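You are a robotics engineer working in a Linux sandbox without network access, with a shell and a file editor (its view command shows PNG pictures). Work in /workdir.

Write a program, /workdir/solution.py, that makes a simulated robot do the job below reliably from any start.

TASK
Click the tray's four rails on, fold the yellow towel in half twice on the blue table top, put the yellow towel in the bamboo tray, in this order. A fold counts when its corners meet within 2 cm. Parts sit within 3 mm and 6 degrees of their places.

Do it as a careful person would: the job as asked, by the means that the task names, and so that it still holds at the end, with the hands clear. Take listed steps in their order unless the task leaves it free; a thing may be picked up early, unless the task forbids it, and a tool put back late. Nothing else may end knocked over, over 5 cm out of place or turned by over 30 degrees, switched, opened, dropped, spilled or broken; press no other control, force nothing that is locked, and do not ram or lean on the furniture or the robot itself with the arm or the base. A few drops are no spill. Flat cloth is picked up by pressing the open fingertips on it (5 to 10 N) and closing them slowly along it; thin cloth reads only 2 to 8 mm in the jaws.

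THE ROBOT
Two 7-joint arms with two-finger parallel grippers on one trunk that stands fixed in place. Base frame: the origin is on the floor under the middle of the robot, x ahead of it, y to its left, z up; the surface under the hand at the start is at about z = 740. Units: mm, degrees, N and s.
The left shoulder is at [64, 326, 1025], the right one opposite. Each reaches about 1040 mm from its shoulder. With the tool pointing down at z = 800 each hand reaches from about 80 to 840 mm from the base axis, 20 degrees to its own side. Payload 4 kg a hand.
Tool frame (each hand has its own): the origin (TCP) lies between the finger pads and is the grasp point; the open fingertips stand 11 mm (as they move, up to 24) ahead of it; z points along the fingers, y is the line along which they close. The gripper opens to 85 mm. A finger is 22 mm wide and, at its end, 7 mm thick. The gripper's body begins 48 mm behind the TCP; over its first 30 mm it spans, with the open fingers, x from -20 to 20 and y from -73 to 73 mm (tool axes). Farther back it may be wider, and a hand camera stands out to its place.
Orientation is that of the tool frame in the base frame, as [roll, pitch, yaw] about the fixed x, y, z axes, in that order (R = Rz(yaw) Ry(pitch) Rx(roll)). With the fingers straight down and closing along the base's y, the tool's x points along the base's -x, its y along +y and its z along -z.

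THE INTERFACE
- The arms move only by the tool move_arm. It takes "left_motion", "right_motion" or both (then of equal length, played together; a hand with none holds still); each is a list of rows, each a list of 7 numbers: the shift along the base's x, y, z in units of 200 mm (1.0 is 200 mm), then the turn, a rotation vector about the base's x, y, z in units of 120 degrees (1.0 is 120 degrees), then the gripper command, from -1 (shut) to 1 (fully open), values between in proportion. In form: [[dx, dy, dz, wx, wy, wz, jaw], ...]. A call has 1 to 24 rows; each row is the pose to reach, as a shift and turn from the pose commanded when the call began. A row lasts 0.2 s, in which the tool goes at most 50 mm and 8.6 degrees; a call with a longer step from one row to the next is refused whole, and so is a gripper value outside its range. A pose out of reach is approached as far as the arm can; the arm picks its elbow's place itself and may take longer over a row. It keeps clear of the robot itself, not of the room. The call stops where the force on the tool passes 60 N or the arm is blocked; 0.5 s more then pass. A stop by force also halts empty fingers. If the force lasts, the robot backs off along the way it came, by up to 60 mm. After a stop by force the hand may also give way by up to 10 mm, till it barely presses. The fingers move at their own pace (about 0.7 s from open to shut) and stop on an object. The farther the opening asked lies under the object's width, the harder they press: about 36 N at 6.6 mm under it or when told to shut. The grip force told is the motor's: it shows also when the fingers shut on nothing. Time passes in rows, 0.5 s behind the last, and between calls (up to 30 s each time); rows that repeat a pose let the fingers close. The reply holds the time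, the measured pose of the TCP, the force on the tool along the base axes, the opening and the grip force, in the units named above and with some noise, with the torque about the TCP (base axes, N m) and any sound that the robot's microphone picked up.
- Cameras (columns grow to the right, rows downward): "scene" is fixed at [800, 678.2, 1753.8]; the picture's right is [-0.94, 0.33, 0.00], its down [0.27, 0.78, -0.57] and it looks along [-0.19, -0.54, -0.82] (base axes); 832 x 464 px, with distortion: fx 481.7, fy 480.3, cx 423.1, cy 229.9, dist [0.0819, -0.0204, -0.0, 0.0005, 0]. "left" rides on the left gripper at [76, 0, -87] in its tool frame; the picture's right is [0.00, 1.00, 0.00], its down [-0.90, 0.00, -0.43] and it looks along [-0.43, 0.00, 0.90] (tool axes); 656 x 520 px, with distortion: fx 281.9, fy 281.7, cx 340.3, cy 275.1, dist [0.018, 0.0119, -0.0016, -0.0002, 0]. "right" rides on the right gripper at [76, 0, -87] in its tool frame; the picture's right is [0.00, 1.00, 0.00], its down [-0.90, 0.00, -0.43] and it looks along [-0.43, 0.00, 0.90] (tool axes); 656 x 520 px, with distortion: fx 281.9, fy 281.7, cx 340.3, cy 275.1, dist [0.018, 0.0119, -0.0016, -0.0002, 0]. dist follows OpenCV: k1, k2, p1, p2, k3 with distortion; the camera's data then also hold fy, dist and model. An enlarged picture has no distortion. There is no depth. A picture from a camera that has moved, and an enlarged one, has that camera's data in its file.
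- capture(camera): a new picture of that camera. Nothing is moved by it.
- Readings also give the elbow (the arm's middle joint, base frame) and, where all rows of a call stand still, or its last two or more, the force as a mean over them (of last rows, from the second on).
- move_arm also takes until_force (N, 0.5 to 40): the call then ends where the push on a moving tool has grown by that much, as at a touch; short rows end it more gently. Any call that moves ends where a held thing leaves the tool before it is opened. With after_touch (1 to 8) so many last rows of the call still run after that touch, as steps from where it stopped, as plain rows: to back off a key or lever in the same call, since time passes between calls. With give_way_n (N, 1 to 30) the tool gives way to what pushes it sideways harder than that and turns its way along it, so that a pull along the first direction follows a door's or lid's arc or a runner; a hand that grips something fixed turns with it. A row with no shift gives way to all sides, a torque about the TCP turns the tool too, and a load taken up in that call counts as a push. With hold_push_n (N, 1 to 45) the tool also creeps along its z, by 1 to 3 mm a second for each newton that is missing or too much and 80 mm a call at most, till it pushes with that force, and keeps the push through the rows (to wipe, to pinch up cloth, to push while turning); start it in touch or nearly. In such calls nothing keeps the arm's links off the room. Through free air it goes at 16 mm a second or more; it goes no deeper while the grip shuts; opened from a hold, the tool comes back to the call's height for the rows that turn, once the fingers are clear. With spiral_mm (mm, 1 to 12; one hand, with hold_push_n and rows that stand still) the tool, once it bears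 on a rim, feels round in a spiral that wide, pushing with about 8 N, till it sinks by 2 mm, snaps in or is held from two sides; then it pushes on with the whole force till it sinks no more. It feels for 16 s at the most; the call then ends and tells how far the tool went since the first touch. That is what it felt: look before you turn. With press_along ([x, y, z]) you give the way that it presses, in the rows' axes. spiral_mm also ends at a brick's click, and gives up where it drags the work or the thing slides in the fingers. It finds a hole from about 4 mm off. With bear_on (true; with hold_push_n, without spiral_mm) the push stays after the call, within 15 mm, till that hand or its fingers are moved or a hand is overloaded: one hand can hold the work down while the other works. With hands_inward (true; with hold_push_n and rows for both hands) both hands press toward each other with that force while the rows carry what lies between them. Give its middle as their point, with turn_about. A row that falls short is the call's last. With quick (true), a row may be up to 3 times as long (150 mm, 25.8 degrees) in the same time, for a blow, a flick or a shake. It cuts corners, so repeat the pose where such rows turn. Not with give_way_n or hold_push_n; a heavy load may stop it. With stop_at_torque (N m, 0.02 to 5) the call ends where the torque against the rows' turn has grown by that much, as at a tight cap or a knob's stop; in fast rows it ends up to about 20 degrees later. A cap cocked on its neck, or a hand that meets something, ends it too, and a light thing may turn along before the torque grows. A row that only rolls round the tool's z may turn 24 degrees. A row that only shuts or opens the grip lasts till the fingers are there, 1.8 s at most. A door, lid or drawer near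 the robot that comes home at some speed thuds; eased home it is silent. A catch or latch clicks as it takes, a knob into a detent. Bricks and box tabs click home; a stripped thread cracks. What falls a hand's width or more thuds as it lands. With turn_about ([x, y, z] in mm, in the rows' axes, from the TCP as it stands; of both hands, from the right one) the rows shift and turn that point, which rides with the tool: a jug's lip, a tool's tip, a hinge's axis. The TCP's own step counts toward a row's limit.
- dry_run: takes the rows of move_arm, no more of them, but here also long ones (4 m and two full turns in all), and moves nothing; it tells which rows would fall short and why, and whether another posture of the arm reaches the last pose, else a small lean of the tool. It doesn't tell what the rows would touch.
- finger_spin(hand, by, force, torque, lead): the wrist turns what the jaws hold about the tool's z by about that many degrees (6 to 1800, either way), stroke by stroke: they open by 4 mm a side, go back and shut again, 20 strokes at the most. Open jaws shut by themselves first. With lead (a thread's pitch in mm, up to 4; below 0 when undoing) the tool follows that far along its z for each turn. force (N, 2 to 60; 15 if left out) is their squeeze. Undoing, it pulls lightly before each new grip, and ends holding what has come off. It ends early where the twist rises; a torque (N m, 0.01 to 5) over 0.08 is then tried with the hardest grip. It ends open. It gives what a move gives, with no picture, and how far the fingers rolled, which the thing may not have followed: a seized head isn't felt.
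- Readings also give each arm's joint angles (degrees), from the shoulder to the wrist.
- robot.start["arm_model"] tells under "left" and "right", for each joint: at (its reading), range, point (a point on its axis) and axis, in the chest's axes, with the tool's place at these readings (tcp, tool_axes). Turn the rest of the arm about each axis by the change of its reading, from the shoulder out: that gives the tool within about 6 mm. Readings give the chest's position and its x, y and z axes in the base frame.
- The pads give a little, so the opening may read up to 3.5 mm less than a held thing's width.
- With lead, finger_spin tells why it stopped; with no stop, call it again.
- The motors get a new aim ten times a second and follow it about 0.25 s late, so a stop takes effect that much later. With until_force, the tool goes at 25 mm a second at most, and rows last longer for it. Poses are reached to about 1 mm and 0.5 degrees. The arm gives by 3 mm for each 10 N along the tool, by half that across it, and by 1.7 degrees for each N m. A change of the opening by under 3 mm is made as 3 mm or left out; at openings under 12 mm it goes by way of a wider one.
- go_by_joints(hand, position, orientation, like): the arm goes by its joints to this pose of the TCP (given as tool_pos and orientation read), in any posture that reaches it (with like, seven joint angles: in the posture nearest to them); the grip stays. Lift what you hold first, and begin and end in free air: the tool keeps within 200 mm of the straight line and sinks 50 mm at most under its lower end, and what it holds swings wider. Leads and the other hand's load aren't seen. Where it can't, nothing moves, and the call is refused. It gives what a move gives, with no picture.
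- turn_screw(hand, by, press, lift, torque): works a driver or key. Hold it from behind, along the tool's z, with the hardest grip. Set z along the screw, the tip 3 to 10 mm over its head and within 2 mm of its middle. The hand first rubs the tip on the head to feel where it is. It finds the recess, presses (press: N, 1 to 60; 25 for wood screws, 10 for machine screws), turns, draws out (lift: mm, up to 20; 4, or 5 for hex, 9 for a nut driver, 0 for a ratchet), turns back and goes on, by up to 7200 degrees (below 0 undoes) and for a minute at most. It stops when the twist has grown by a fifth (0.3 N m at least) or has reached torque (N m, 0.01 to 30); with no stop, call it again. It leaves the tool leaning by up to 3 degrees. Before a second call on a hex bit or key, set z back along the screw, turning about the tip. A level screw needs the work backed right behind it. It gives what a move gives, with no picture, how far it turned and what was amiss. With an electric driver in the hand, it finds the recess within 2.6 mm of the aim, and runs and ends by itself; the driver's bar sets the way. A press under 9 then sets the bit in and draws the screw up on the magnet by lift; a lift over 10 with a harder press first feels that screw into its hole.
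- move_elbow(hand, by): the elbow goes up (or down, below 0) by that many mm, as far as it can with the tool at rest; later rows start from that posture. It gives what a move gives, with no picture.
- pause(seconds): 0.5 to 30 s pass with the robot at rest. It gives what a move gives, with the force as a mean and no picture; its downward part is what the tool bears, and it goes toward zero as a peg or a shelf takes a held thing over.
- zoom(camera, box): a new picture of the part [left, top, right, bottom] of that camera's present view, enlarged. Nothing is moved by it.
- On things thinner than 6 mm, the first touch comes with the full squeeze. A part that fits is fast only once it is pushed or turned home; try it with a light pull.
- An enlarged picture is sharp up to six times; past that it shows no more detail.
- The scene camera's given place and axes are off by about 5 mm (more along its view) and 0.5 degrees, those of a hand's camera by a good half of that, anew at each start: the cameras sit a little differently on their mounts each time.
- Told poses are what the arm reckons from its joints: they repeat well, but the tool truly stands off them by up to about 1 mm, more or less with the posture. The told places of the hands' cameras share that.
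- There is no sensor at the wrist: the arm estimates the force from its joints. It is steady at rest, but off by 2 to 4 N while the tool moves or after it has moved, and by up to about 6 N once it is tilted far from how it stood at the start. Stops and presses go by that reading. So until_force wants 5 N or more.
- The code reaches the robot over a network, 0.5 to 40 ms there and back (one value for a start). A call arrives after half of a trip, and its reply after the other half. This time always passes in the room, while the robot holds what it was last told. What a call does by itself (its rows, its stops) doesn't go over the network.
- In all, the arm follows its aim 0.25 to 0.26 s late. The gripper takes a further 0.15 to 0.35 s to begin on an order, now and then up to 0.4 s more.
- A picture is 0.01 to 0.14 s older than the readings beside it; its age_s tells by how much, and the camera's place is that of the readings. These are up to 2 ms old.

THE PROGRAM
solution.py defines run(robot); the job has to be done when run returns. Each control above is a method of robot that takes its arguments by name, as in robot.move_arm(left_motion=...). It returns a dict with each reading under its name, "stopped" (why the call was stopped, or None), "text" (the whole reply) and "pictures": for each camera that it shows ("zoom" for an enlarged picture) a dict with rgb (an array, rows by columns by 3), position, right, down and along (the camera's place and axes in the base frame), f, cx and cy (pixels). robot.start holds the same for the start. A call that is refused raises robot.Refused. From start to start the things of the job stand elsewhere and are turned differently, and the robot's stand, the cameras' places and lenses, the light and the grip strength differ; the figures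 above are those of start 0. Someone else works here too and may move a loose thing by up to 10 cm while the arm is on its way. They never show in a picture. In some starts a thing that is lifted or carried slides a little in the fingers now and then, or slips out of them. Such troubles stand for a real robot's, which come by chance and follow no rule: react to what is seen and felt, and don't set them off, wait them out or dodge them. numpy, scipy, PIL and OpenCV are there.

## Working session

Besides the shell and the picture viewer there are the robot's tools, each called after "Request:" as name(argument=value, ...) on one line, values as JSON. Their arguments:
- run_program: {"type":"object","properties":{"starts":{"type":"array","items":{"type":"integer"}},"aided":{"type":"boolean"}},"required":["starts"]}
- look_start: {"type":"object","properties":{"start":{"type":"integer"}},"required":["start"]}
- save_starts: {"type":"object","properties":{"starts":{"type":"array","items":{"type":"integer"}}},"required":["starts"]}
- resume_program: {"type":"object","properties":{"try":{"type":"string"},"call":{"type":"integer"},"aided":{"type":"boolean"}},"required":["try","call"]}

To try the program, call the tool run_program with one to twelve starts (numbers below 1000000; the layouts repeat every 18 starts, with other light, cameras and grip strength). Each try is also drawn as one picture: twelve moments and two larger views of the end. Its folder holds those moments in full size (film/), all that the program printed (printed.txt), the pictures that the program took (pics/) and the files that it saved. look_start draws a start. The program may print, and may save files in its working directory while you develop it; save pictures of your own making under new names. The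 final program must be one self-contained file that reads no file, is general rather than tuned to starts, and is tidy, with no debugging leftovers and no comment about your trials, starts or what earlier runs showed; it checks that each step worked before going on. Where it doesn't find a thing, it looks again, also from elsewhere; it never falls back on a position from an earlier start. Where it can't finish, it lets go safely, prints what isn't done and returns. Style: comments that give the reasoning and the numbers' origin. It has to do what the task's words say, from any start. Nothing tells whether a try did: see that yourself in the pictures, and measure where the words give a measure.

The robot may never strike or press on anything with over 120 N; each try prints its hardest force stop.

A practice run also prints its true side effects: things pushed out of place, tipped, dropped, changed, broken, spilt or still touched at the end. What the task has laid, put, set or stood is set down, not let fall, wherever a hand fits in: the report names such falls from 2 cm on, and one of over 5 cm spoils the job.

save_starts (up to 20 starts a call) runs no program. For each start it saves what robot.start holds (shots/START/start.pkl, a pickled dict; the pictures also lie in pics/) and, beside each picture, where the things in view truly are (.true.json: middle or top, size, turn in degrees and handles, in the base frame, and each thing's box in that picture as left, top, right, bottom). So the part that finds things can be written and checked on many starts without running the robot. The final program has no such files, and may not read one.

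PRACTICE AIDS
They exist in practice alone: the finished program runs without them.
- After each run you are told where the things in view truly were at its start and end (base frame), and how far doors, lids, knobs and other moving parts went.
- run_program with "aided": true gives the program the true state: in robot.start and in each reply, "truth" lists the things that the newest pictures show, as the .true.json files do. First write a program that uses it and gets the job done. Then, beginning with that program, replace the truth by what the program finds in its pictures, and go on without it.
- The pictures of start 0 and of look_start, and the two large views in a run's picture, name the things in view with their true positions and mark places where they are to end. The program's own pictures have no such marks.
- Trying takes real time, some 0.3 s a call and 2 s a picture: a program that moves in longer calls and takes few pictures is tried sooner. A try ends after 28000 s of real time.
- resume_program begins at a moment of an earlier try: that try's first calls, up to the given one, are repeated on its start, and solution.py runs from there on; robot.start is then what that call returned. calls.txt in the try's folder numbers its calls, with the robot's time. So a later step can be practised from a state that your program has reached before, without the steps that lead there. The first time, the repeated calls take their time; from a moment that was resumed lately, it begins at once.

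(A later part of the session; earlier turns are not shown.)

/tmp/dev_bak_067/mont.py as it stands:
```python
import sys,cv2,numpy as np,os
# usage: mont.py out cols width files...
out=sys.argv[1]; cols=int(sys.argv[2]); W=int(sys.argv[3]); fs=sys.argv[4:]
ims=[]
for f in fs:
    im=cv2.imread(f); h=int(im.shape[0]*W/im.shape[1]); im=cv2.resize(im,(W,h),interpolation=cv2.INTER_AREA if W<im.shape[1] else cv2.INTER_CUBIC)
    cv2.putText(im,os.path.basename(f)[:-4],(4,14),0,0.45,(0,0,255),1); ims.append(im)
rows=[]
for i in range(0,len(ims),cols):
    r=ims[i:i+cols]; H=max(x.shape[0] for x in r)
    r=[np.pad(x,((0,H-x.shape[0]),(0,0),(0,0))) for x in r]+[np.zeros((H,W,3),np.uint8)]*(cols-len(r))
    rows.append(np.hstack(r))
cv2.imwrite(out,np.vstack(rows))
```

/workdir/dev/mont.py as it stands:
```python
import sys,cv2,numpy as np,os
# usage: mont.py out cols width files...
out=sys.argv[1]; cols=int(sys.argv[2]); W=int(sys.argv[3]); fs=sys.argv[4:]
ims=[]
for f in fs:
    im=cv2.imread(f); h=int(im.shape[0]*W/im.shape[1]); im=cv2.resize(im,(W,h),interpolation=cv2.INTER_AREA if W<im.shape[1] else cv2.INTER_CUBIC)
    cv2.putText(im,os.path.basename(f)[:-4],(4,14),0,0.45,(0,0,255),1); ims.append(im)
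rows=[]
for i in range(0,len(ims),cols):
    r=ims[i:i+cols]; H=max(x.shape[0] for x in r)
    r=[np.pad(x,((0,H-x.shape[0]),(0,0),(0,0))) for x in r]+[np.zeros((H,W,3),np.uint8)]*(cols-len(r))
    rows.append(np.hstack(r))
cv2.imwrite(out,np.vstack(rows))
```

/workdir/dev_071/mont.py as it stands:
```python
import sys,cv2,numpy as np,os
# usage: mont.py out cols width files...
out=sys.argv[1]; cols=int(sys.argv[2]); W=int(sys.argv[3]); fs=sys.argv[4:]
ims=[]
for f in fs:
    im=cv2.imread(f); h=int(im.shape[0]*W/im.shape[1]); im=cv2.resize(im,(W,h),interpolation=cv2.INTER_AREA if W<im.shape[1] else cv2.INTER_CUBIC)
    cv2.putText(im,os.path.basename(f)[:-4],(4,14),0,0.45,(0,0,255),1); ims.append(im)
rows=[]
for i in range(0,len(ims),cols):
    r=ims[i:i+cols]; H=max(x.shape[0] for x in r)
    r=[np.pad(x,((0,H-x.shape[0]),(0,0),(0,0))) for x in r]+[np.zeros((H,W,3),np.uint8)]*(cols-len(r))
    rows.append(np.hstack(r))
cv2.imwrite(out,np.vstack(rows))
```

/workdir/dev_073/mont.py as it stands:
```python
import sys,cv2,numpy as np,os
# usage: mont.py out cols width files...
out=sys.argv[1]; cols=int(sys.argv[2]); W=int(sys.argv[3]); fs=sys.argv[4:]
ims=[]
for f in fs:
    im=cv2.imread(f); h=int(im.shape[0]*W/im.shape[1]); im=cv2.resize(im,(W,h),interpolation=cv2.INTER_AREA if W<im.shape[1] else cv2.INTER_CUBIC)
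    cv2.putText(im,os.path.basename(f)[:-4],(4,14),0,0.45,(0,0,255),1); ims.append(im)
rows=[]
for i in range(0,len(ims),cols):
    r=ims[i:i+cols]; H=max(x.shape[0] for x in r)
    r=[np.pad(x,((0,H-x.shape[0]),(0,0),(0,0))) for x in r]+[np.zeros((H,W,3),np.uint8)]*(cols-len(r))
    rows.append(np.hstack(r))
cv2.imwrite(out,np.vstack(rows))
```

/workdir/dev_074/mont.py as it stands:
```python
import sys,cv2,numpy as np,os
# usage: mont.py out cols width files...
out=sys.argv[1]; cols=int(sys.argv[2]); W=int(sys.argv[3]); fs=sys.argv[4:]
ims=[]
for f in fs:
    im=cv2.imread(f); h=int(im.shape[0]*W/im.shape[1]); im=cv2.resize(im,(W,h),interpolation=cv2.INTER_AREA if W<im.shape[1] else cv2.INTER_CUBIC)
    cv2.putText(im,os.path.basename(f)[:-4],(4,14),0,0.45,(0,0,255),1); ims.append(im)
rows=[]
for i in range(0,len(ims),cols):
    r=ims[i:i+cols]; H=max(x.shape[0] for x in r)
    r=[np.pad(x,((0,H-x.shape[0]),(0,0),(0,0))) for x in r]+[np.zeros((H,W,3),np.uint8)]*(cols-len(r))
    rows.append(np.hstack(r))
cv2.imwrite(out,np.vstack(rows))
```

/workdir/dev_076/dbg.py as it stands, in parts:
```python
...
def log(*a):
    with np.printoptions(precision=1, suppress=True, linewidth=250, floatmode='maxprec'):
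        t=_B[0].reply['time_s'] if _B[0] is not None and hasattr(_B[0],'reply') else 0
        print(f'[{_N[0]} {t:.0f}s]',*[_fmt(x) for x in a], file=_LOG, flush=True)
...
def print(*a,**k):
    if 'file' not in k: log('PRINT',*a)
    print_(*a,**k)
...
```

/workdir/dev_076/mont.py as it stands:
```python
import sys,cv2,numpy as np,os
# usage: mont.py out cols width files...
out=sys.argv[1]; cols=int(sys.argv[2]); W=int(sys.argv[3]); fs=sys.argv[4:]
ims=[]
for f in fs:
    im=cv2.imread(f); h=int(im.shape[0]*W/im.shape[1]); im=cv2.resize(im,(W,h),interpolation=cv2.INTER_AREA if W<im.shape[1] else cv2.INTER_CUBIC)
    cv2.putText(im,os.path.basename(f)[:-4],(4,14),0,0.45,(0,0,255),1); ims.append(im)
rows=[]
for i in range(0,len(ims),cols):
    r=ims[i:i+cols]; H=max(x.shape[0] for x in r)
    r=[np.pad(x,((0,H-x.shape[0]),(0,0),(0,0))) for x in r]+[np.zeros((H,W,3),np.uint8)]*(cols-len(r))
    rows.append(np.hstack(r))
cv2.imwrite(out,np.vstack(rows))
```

```bash
cd /workdir; cat > dev/an7.py <<'E'
# stow in detail
import re,sys,glob,json,numpy as np
C=lambda l:np.array(json.loads(re.search(r'\[\[.*?\]\]',l).group(0)),float)
fr=lambda a:np.array([[np.cos(np.radians(a)),np.sin(np.radians(a)),0],[-np.sin(np.radians(a)),np.cos(np.radians(a)),0],[0,0,1]])
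S=lambda v:'('+' '.join('%3d'%x for x in np.round(v))+')'
for run in sys.argv[1:]:
  for d in sorted(glob.glob(f'/workdir/runs/{run}*')):
    L=open(d+'/log.txt').read().split('\n'); order=None; on=False
    for i,l in enumerate(L):
        if 'TRIAL (' in l: held=C(L[i+1])[:,2]
        if 'FOLD1' in l:
            c=C(L[i-1]); o=np.argsort(c[:,1]); order=[*sorted(o[:2],key=lambda k:held[k]),*sorted(o[2:],key=lambda k:held[k])]
        if 'FOLD2' in l:
            on=True; print(d[-12:]); a=65; l=L[i-1]
        if on and '[[' in l and ('tips' in l or ' see ' in l):
            tag=l.split(']')[1].split('[')[0].strip()
            if tag=='carried': a=90
            c=C(l)[order]; r=(c-c[2])@fr(a).T
            t=C(l.split('tips')[1]) if 'tips' in l else None
            print('  %-9s P2t %s P1b %s P1t %s'%(tag,S(r[3]),S(r[0]),S(r[1])), '' if t is None else 'P2b-tip '+S((c[2]-t[1])@fr(a).T)+l.split(' w ')[1].split('tips')[0]+l.split('top')[1])
E
python3 dev/an7.py 077_start{175,178,181,182,185,188,190} 074_start{144,160}; cat runs/077_start176/calls.txt | cut -c1-100 | head -20; cat dev/tray.py
```

```text
077_start175
  see 0.27  P2t (  1  12  -1) P1b ( 15   0   3) P1t ( 16   0   5) 
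  see 0.27  P2t (  1  12  -1) P1b ( 15   0   3) P1t ( 16   0   5) 
  pinched   P2t (  2  12  -1) P1b ( 15  -1   2) P1t ( 15  -2   4) P2b-tip (-36 -94  -3)8.40 6.80  37
  carried   P2t (  7  -5  -8) P1b ( 19 -11 -22) P1t ( 14 -11   0) P2b-tip (-32   7 -106)6.50 5.20  237
  down      P2t ( 15 -25   4) P1b ( 25 -28   3) P1t ( 19  -8   5) P2b-tip (-39 -92 -12)4.00 5.50  49
  open      P2t ( 14 -24   4) P1b ( 24 -26   3) P1t ( 19  -6   6) P2b-tip (-35 -116 -11)45.6 45.6  38
  off       P2t ( 14 -24   4) P1b ( 24 -26   3) P1t ( 19  -6   6) P2b-tip (-36 -114 -92)45.6 45.6  38
  see 0.27  P2t ( 14 -24   4) P1b ( 24 -26   3) P1t ( 19  -6   6) 
077_start178
  see 0.26  P2t (  3  12  -2) P1b ( -5   4   3) P1t (  1   8   4) 
  see 0.27  P2t (  3  12  -2) P1b ( -5   4   3) P1t (  1   8   4) 
  pinched   P2t (  5  13  -1) P1b ( -5   4   4) P1t ( -2   8   5) P2b-tip (-38 -103  -2)12.5 6.40  34
  carried   P2t (  1  13  11) P1b ( -8  -2   8) P1t (-17   0  28) P2b-tip ( -4   0 -127)8.00 4.80  239
  down      P2t ( -3  13  -2) P1b ( -3   3   3) P1t (-12  20   4) P2b-tip (-13 -118 -10)7.70 4.80  52
  open      P2t ( -3  13  -2) P1b ( -3   2   3) P1t (-11  18   4) P2b-tip ( -9 -143  -8)46.1 46.1  30
  off       P2t ( -3  13  -2) P1b ( -3   2   3) P1t (-10  18   4) P2b-tip (-10 -141 -90)46.1 46.1  30
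  see 0.26  P2t ( -3  13  -2) P1b ( -3   2   3) P1t (-10  18   4) 
077_start181
  see 0.28  P2t (  1  19   0) P1b ( -3   9   4) P1t ( 14   4   5) 
  see 0.27  P2t (  1  19   0) P1b ( -3   9   4) P1t ( 14   4   5) 
  pinched   P2t (  2  20   0) P1b ( -3   7   4) P1t ( 12   3   4) P2b-tip (-30 -107  -3)5.50 6.90  39
  carried   P2t (  9  -2  -6) P1b ( -8 -14  25) P1t ( 13 -19  19) P2b-tip (-19   8 -129)3.20 4.80  240
  down      P2t ( 10  -1   0) P1b ( -3  18   3) P1t ( 16  11   5) P2b-tip (-24 -120 -11)3.20 4.80  51
  open      P2t ( 10   0   1) P1b ( -3  19   4) P1t ( 16  12   5) P2b-tip (-22 -139 -11)46.5 46.5  36
  off       P2t ( 10   0   1) P1b ( -3  19   4) P1t ( 16  12   5) P2b-tip (-23 -139 -92)46.5 46.5  36
  see 0.26  P2t ( 10   0   1) P1b ( -3  19   4) P1t ( 16  12   5) 
077_start182
  see 0.27  P2t (  1  19   1) P1b ( -1   9   5) P1t (  7  10   7) 
  see 0.27  P2t (  1  19   1) P1b ( -1   9   5) P1t (  7  10   7) 
  pinched   P2t (  1  19   0) P1b (  0   8   3) P1t (  4  11   5) P2b-tip (-30 -115  -3)9.20 7.60  34
  carried   P2t ( 19   6 -12) P1b ( -1  -4   9) P1t ( -6  -3  27) P2b-tip (-16  -4 -127)7.30 5.60  238
  down      P2t ( 14  -6   1) P1b (  2   5   4) P1t ( -3  18   2) P2b-tip (-24 -120 -11)6.70 5.90  51
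  open      P2t ( 14  -7   1) P1b (  3   4   4) P1t ( -3  17   2) P2b-tip (-24 -142 -10)45.6 46.5  31
  off       P2t ( 14  -7   1) P1b (  3   4   4) P1t ( -3  16   2) P2b-tip (-23 -140 -91)45.6 46.5  31
  see 0.25  P2t ( 14  -7   1) P1b (  3   4   4) P1t ( -3  16   2) 
077_start185
  see 0.27  P2t (  5  11  -1) P1b (  8  -2   6) P1t ( -1   6   3) 
  see 0.27  P2t (  5  11  -1) P1b (  8  -2   6) P1t ( -1   6   3) 
  pinched   P2t (  5  11  -1) P1b (  7  -3   5) P1t ( -2   5   3) P2b-tip (-23 -105  -2)12.4 5.60  37
  carried   P2t ( 12   5   4) P1b (  5  -8   4) P1t ( -6 -11  18) P2b-tip ( -9   0 -127)8.80 4.90  239
  down      P2t (  9   4  -2) P1b (  6   1   6) P1t ( -5  12   0) P2b-tip (-13 -118 -10)8.80 4.90  52
  open      P2t (  9   4  -2) P1b (  6   1   6) P1t ( -5  12   0) P2b-tip (-12 -140  -9)45.5 46.4  41
  off       P2t (  9   4  -2) P1b (  6   1   6) P1t ( -5  12   0) P2b-tip (-13 -140 -90)45.5 46.4  30
  see 0.26  P2t (  9   4  -2) P1b (  6   1   6) P1t ( -5  12   0) 
077_start188
  see 0.27  P2t (  4   7  -2) P1b ( -4   1   3) P1t (  3   4   5) 
  see 0.27  P2t (  4   7  -2) P1b ( -4   1   3) P1t (  3   4   5) 
  pinched   P2t (  4   7  -2) P1b ( -4   0   2) P1t (  0   1   4) P2b-tip (-34 -103  -1)10.8 7.70  39
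  carried   P2t (  5   1  -1) P1b ( -5  -5   4) P1t (-11  -4  19) P2b-tip ( -6   4 -125)7.70 6.30  242
  down      P2t (  3   2  -1) P1b ( -3   0   5) P1t (-11  14   2) P2b-tip ( -5 -117 -10)7.70 6.60  54
  open      P2t (  3   2  -1) P1b ( -2   0   6) P1t (-10  13   2) P2b-tip ( -2 -141 -10)45.8 46.5  38
  off       P2t (  4   2  -1) P1b ( -2   0   6) P1t (-10  13   2) P2b-tip ( -3 -141 -91)45.8 46.5  31
  see 0.25  P2t (  4   2  -1) P1b ( -2   0   6) P1t (-10  13   2) 
077_start190
  see 0.27  P2t ( -1  14  -2) P1b ( -2   5   3) P1t ( -5  10   3) 
  see 0.27  P2t ( -1  14  -2) P1b ( -2   5   3) P1t ( -5  10   3) 
  pinched   P2t ( -1  13  -2) P1b ( -3   5   4) P1t (-10  28  -1) P2b-tip (-32 -121  -1)7.20 4.60  37
  carried   P2t ( 13   2 -10) P1b ( -4  -5   6) P1t (-21  -1  39) P2b-tip ( -8   2 -128)6.80 4.20  240
  down      P2t (  8  -6  -1) P1b (  0   2   3) P1t (-11  22  -3) P2b-tip (-26 -117  -9)6.50 4.20  53
  open      P2t (  7  -7  -1) P1b (  0   1   3) P1t (-11  21  -3) P2b-tip (-26 -139  -8)46.4 46.0  34
  off       P2t (  7  -7  -1) P1b (  0   1   3) P1t (-11  21  -3) P2b-tip (-26 -139 -90)46.4 46.0  34
  see 0.26  P2t (  7  -7  -1) P1b (  0   1   3) P1t (-11  21  -3) 
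074_start144
  see 0.27  P2t (  0  16   0) P1b (  2  -7   3) P1t (  6  -4   5) 
  see 0.27  P2t (  0  16   0) P1b (  2  -7   3) P1t (  6  -4   5) 
  pinched   P2t (  1  17   0) P1b (  1  -6   1) P1t (  4  -4   3) P2b-tip (-18 -101  -3)11.5 8.10  34
  carried   P2t (  9   0  -2) P1b (  2 -10  -1) P1t (  7 -16  -2) P2b-tip (-10  14 -110)7.80 7.10  239
  down      P2t (  6   1  -1) P1b (  3  -3   3) P1t (  8  -7   3) P2b-tip (-16 -103 -11)7.80 7.10  50
  open      P2t (  6   1  -1) P1b (  3  -3   3) P1t (  8  -6   4) P2b-tip ( -9 -128 -10)45.9 45.9  44
  off       P2t (  6   1  -1) P1b (  3  -3   3) P1t (  9  -6   4) P2b-tip ( -8 -129 -91)45.9 45.9  31
  see 0.25  P2t (  6   1  -1) P1b (  3  -3   3) P1t (  9  -6   4) 
074_start160
  see 0.26  P2t (  8   9  -2) P1b (  1   0   1) P1t (  4   1   3) 
  see 0.26  P2t (  8   9  -2) P1b (  1   0   1) P1t (  4   1   3) 
  pinched   P2t (  6   8  -2) P1b (  0  -2   1) P1t (  1  -2   3) P2b-tip (-17 -99   0)6.80 8.40  33
  carried   P2t ( 19  20  -2) P1b ( -1  -5   4) P1t ( -6  -5  12) P2b-tip (-13   6 -112)6.40 6.80  240
  down      P2t ( 11  -2  -1) P1b (  3   0   2) P1t (  1   2   2) P2b-tip (-23 -102 -10)6.40 6.80  54
  open      P2t ( 10   0  -2) P1b (  4  -1   1) P1t (  1   1   2) P2b-tip (-23 -126  -9)45.5 45.5  33
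  off       P2t ( 10   0  -2) P1b (  4  -1   1) P1t (  2   1   2) P2b-tip (-22 -126 -91)45.5 45.5  33
  see 0.24  P2t ( 10   0  -2) P1b (  4  -1   1) P1t (  2   1   2) 
1 8.8 s go_by_joints
2 16.8 s go_by_joints
3 17.5 s move_arm
4 17.5 s capture
5 17.6 s capture
6 17.7 s dry_run
7 20.1 s move_arm
8 20.1 s capture
9 20.4 s dry_run
10 22.4 s move_arm
11 22.5 s capture
12 22.5 s dry_run
13 27.0 s move_arm
14 27.0 s capture
15 27.1 s dry_run
16 31.0 s move_arm
17 31.0 s capture
18 31.1 s dry_run
19 34.8 s move_arm
20 34.8 s capture


# ---------------------------------------------------------------- seeing the tray

TRAY_HALF = np.array([150.0, 113.0])     # outer half length and half width
RIM = 14.0                               # width of the rim; the pins stand on its middle line
FLOOR_Z, RIM_Z, RAIL_TOP = 748.0, 766.0, 792.0
LONG, SHORT = 210.0, 140.0               # the rails' lengths


def slot(tray, k):
    """Middle, outward direction and rail length of side k of the tray (x, y, heading of its length)."""
    out = way(tray[2] + 90.0 * k)
    return tray[:2] + out * (TRAY_HALF[k % 2] - RIM / 2), out, (SHORT, LONG)[k % 2]


def search_tray(view, middle, reach):
    """The rectangle within reach of middle that has bamboo inside and, on most sides, none outside."""
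    cell, best = 3.0, (0.0, None)
    level = grid(middle, 0, (reach + 200, reach + 200), RIM_Z - 8, cell)
    # The towel counts half: it may lie in the tray, but folded once it is also just the tray's size.
    wood = view.sample(level, ramp(view.red, 0.15, 0.3) * (1 - ramp(view.yellow - view.red, 0.3, 0.45) / 2) * view.seen)
    blue = view.sample(level, view.blue)
    n = len(level)
    length, width = np.round(2 * TRAY_HALF / cell).astype(int)
    for heading in np.arange(0.0, 180.0, 2.0):
        turn = cv2.getRotationMatrix2D(((n - 1) / 2, (n - 1) / 2), -heading, 1.0)
        w, b = cv2.warpAffine(wood, turn, (n, n)), cv2.warpAffine(blue, turn, (n, n))
        # The neighbouring table is wood too: only blue all round tells the tray from it.
        blue_within = cv2.blur(b, (width, length))
        ring = (cv2.blur(b, (width + 10, length + 10)) * (width + 10) * (length + 10)
                - blue_within * width * length) / (10 * (width + length + 10))
        score = (cv2.blur(w, (width, length)) - 4 * blue_within).clip(0) ** 2 * ring
        i, j = np.unravel_index(score.argmax(), score.shape)
        if score[i, j] > best[0]:
            u, v = (np.array([i, j]) - (n - 1) / 2) * cell
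            best = (score[i, j], np.array([*(middle + u * way(heading) + v * across(way(heading))), heading]))
    return best[1] if best[0] > 0.2 else None


def tray_outline(view, tray, filled, span):
    """Pixels on the tray's outline against the blue top, each with its side and height."""
    found = []
    for k in range(4):
        _, out, length = slot(tray, k)
        base = tray[:2] + out * TRAY_HALF[k % 2]
        outside = (view.place[:2] - base) @ out
        if abs(outside) < 6:
            continue
        z = TABLE_Z if outside > 0 else RIM_Z       # from outside, the wall's foot is the outline
        t = np.arange(-TRAY_HALF[1 - k % 2] + 6, TRAY_HALF[1 - k % 2] - 5, 3.0)
        if k in filled and outside < 0:
            t = t[np.abs(t) > length / 2 + 4]
        points = at(base, z) + t[:, None] * at(across(out), 0)
        normals = np.tile(at(out, 0), (len(t), 1))
        points = points + view.edges(points, normals, span)[:, None] * normals
        sides = points[:, None] + np.array([-2.5, 2.5])[None, :, None] * normals[:, None]
        red, yellow = view.sample(sides, view.red), view.sample(sides, view.yellow)
        bamboo = (yellow[:, 0] - red[:, 0] > -0.03) & (yellow[:, 0] - red[:, 0] < 0.35)
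        good = view.shows(sides).all(1) & (red[:, 0] - red[:, 1] > 0.17) & bamboo
        found += [(*uv, k, z) for uv in view.pixels(points[good])]
    return np.array(found).reshape(-1, 4)


def fit_tray(views, tray, filled, mount=None):
    """Refine the tray's pose on its outline. Given a mount and views from several headings, the
    camera's mounting error is solved with it. The pose is None if too little of the outline fits."""
    x = np.concatenate([tray, [0.0], [] if mount is None else mount])
    for span in (12.0, 5.0, 2.5):
        outlines = [tray_outline(v, x[:3], filled, span) for v in views]
        if sum(map(len, outlines)) < 20:
            return None, mount

        def misses(x):
            parts = []
            for view, o in zip(views, outlines):
                if mount is not None:
                    view.correct(x[4:])
                side = o[:, 2].astype(int)
                p = view.on_level(o[:, :2], o[:, 3])[:, :2] - x[:2]
                parts.append((p * way(x[2] + 90.0 * side).T).sum(1) - TRAY_HALF[side % 2] - x[3])
            # x[3] takes up the blur of the edge; the mount is told to about 3 mm and 0.3 degrees.
            parts.append(x[3:] / np.array([0.3, 3, 3, 3, 0.3, 0.3, 0.3])[:len(x) - 3])
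            return np.concatenate(parts)

        x = least_squares(misses, x, loss="soft_l1", f_scale=0.3).x
    side = np.concatenate([o[:, 2] for o in outlines]) % 2
    close = np.abs(misses(x)[:len(side)]) < 1.2
    if close.mean() < 0.7 or min((close & (side == a)).sum() for a in (0, 1)) < 10:
        return None, mount
    return x[:3], (None if mount is None else x[4:])
```

```bash
cd /workdir; cat dev/r1.py dev/r2.py | head -40; sed -n '/FOLD2/,$p' runs/077_start190/log.txt | cut -c1-200; grep -n "tray could not be measured" -B32 dev/rail*.py | cut -c1-190 | tail -60
```

```text
def run(robot):
    A=boot(robot,'071_start103',251)
    try:
        for i in range(2):
            C=see_towel(A); S=C.shape(0)
            if i==0: free_corner(A,C,S)
        unroll(A,C,S,3); C=see_towel(A); draw_out(A,C,TOWEL[::-1],np.zeros(4)); C=see_towel(A)
    except Exception as e:
        log('FAILED',_tb.format_exc()[-500:])
def run(robot):
    A=Bench(robot); survey(A)
    for x,y,hd in ((650,-30,0),(690,-40,4),(640,-20,-4)):
        along=way(hd); inward=across(along); Z=TABLE_Z+100
        L=reaching('left',at(np.array([x,y])-26*along+42*inward,Z+64),hd,2.5*inward,0)
        A.go_empty(left=changed(L,shift=60*UP),right=aside('right')); A.move(left=L)
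        corner=np.array([x,y])-226*along
        def jaws(far,depth,opening,rise=0.):
            return finger_pose(tip_pose(at(corner+far*along+depth*inward,Z+7+rise),hd-180,58*inward,opening),inward)
        e=(tip_of(A.q['left'])[:2]-corner)@along
        A.move(right=[jaws(e-90,-35,70,150),jaws(e-90,-22,70)])
        for d in (58,45):
            try:
                A.move(right=jaws(e-d,-22,70)); A.move(right=jaws(e-d,42,70),step=8)
                print(d,np.round(A.q['right']-jaws(e-d,42,70)),np.round(A.q['left']-L),A.reply['right_ft_force'],A.reply['left_ft_force'])
                if d==58: zoom(A,A.q['right'][:3],200)
                A.move(right=jaws(e-d,-22,70))
            except Mishap as m: print(d,m)
        A.move(right=[jaws(e-90,-35,70),jaws(e-90,-35,70,150)])
[353 488s] FOLD2 [158.9 234.3 171.2 227.6] [2.8 6.3 6.3 5.4] 0.78 misfit 6.25
[356 492s] > drag_tray [ 450. -290.   90.]
[369 511s] see 0.27 [[520,-75,746],[526,-75,746],[531,-75,743],[518,-70,741]] (6 6 14 7 11 11) 0.27 765
[377 520s]   pinched [[510,-79,2],[533,-82,7],[539,-82,3],[527,-77,1]] (24 7 13 17 29 10) w 7.20 4.60 tips [[533,142,2],[443,-2,4]] top 37
[377 520s]    corners ([497.4 192.4] [381.3  -1. ])
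[379 524s]   carried [[502,-57,118],[506,-40,85],[501,-36,79],[499,-23,69]] (37 9 17 60 44 24) w 6.80 4.20 tips [[509,146,209],[503,-28,207]] top 240
[390 542s]   down [[513,-417,9],[533,-406,15],[535,-406,12],[541,-398,11]] (24 4 10 34 25 12) w 6.50 4.20 tips [[425,-211,20],[418,-380,21]] top 53
[392 543s]   open [[513,-416,9],[533,-405,15],[534,-405,12],[541,-398,11]] (24 3 10 33 24 11) w 46.4 46.0 tips [[401,-210,21],[395,-379,20]] top 34
[394 546s]   off [[513,-416,9],[533,-405,15],[534,-405,12],[541,-398,11]] (24 3 10 33 24 11) w 46.4 46.0 tips [[401,-210,101],[395,-379,102]] top 34
[397 550s] see 0.26 [[513,-416,749],[533,-405,755],[534,-405,752],[541,-398,751]] (24 3 10 33 24 11) 0.26 774
[397 550s] STOWED [227.3 149.  229.9 171.4] [12.2  4.2  3.7 12.2] [ 460.1 -292.9] [ 449.4 -293.9   87.8] gap 0.00
[397 550s] PRINT The rails are on, and the folded towel lies in the tray.
dev/railwork.py-34-    for shift in (None, (-50, -280), (60, -330), (-60, -60), (-120, -400)):
dev/railwork.py-35-        if shift:
dev/railwork.py-36-            rough = search_tray(bench.look_at("right", bench.table + shift, 540), bench.table + shift, 330)
dev/railwork.py-37-            if rough is None:
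dev/railwork.py-38-                continue
dev/railwork.py-39-            if bench.tray is not None:
dev/railwork.py-40-                rough[2] = bench.tray[2] + wrap(rough[2] - bench.tray[2], 180)
dev/railwork.py-41-            bench.tray = rough
dev/railwork.py-42-        if bench.tray is not None:
dev/railwork.py-43-            view = bench.look_at("right", bench.tray[:2], 430)
dev/railwork.py-44-            if update_tray(bench, view):
dev/railwork.py-45-                return view
dev/railwork.py-46-    raise Stuck("the tray was not found")
dev/railwork.py-47-
dev/railwork.py-48-
dev/railwork.py-49-def calibrate_on_tray(bench, hand):
dev/railwork.py-50-    """The pins take a rail only within 1.5 mm, and a camera's told place is off by 3. Seen from
dev/railwork.py-51-    three headings the tray must stay put, which gives the camera's true place."""
dev/railwork.py-52-    for attempt in range(4):
dev/railwork.py-53-        try:
dev/railwork.py-54-            if attempt or bench.tray is None:
dev/railwork.py-55-                locate_tray(bench)
dev/railwork.py-56-            bearing = outward(hand, bench.tray)
dev/railwork.py-57-            views = [bench.look_at(hand, bench.tray[:2], 300 + 25 * attempt, bearing + SIDE[hand] * turn)
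dev/railwork.py-58-                     for turn in (-120, 0, 120)]
dev/railwork.py-59-        except Mishap as mishap:
dev/railwork.py-60-            print("Trying again, because", mishap)
dev/railwork.py-61-            continue
dev/railwork.py-62-        tray, mount = fit_tray(views, bench.tray, bench.filled, np.zeros(6))
dev/railwork.py-63-        if tray is not None:
dev/railwork.py-64-            bench.tray, bench.mount[hand] = tray, mount
dev/railwork.py-65-            return bench.go_empty(left=aside("left"))
dev/railwork.py:66:    raise Stuck("the tray could not be measured")
```

```bash
cd /workdir; ls runs/077_start176/pics | grep png | tr '\n' ' '; python3 dev/mont.py pics/m.png 4 480 $(ls runs/077_start176/pics/*.png | grep -v scene | sed -n '3,10p')
```

```text
000_left.png 000_right.png 000_scene.png 006_left.png 007_right.png 010_right.png 014_right.png 017_right.png 021_right.png 024_right.png 028_right.png 031_right.png 035_right.png 038_right.png 042_right.png 045_right.png 049_right.png 052_right.png 056_right.png 059_right.png 063_right.png 066_right.png 
```

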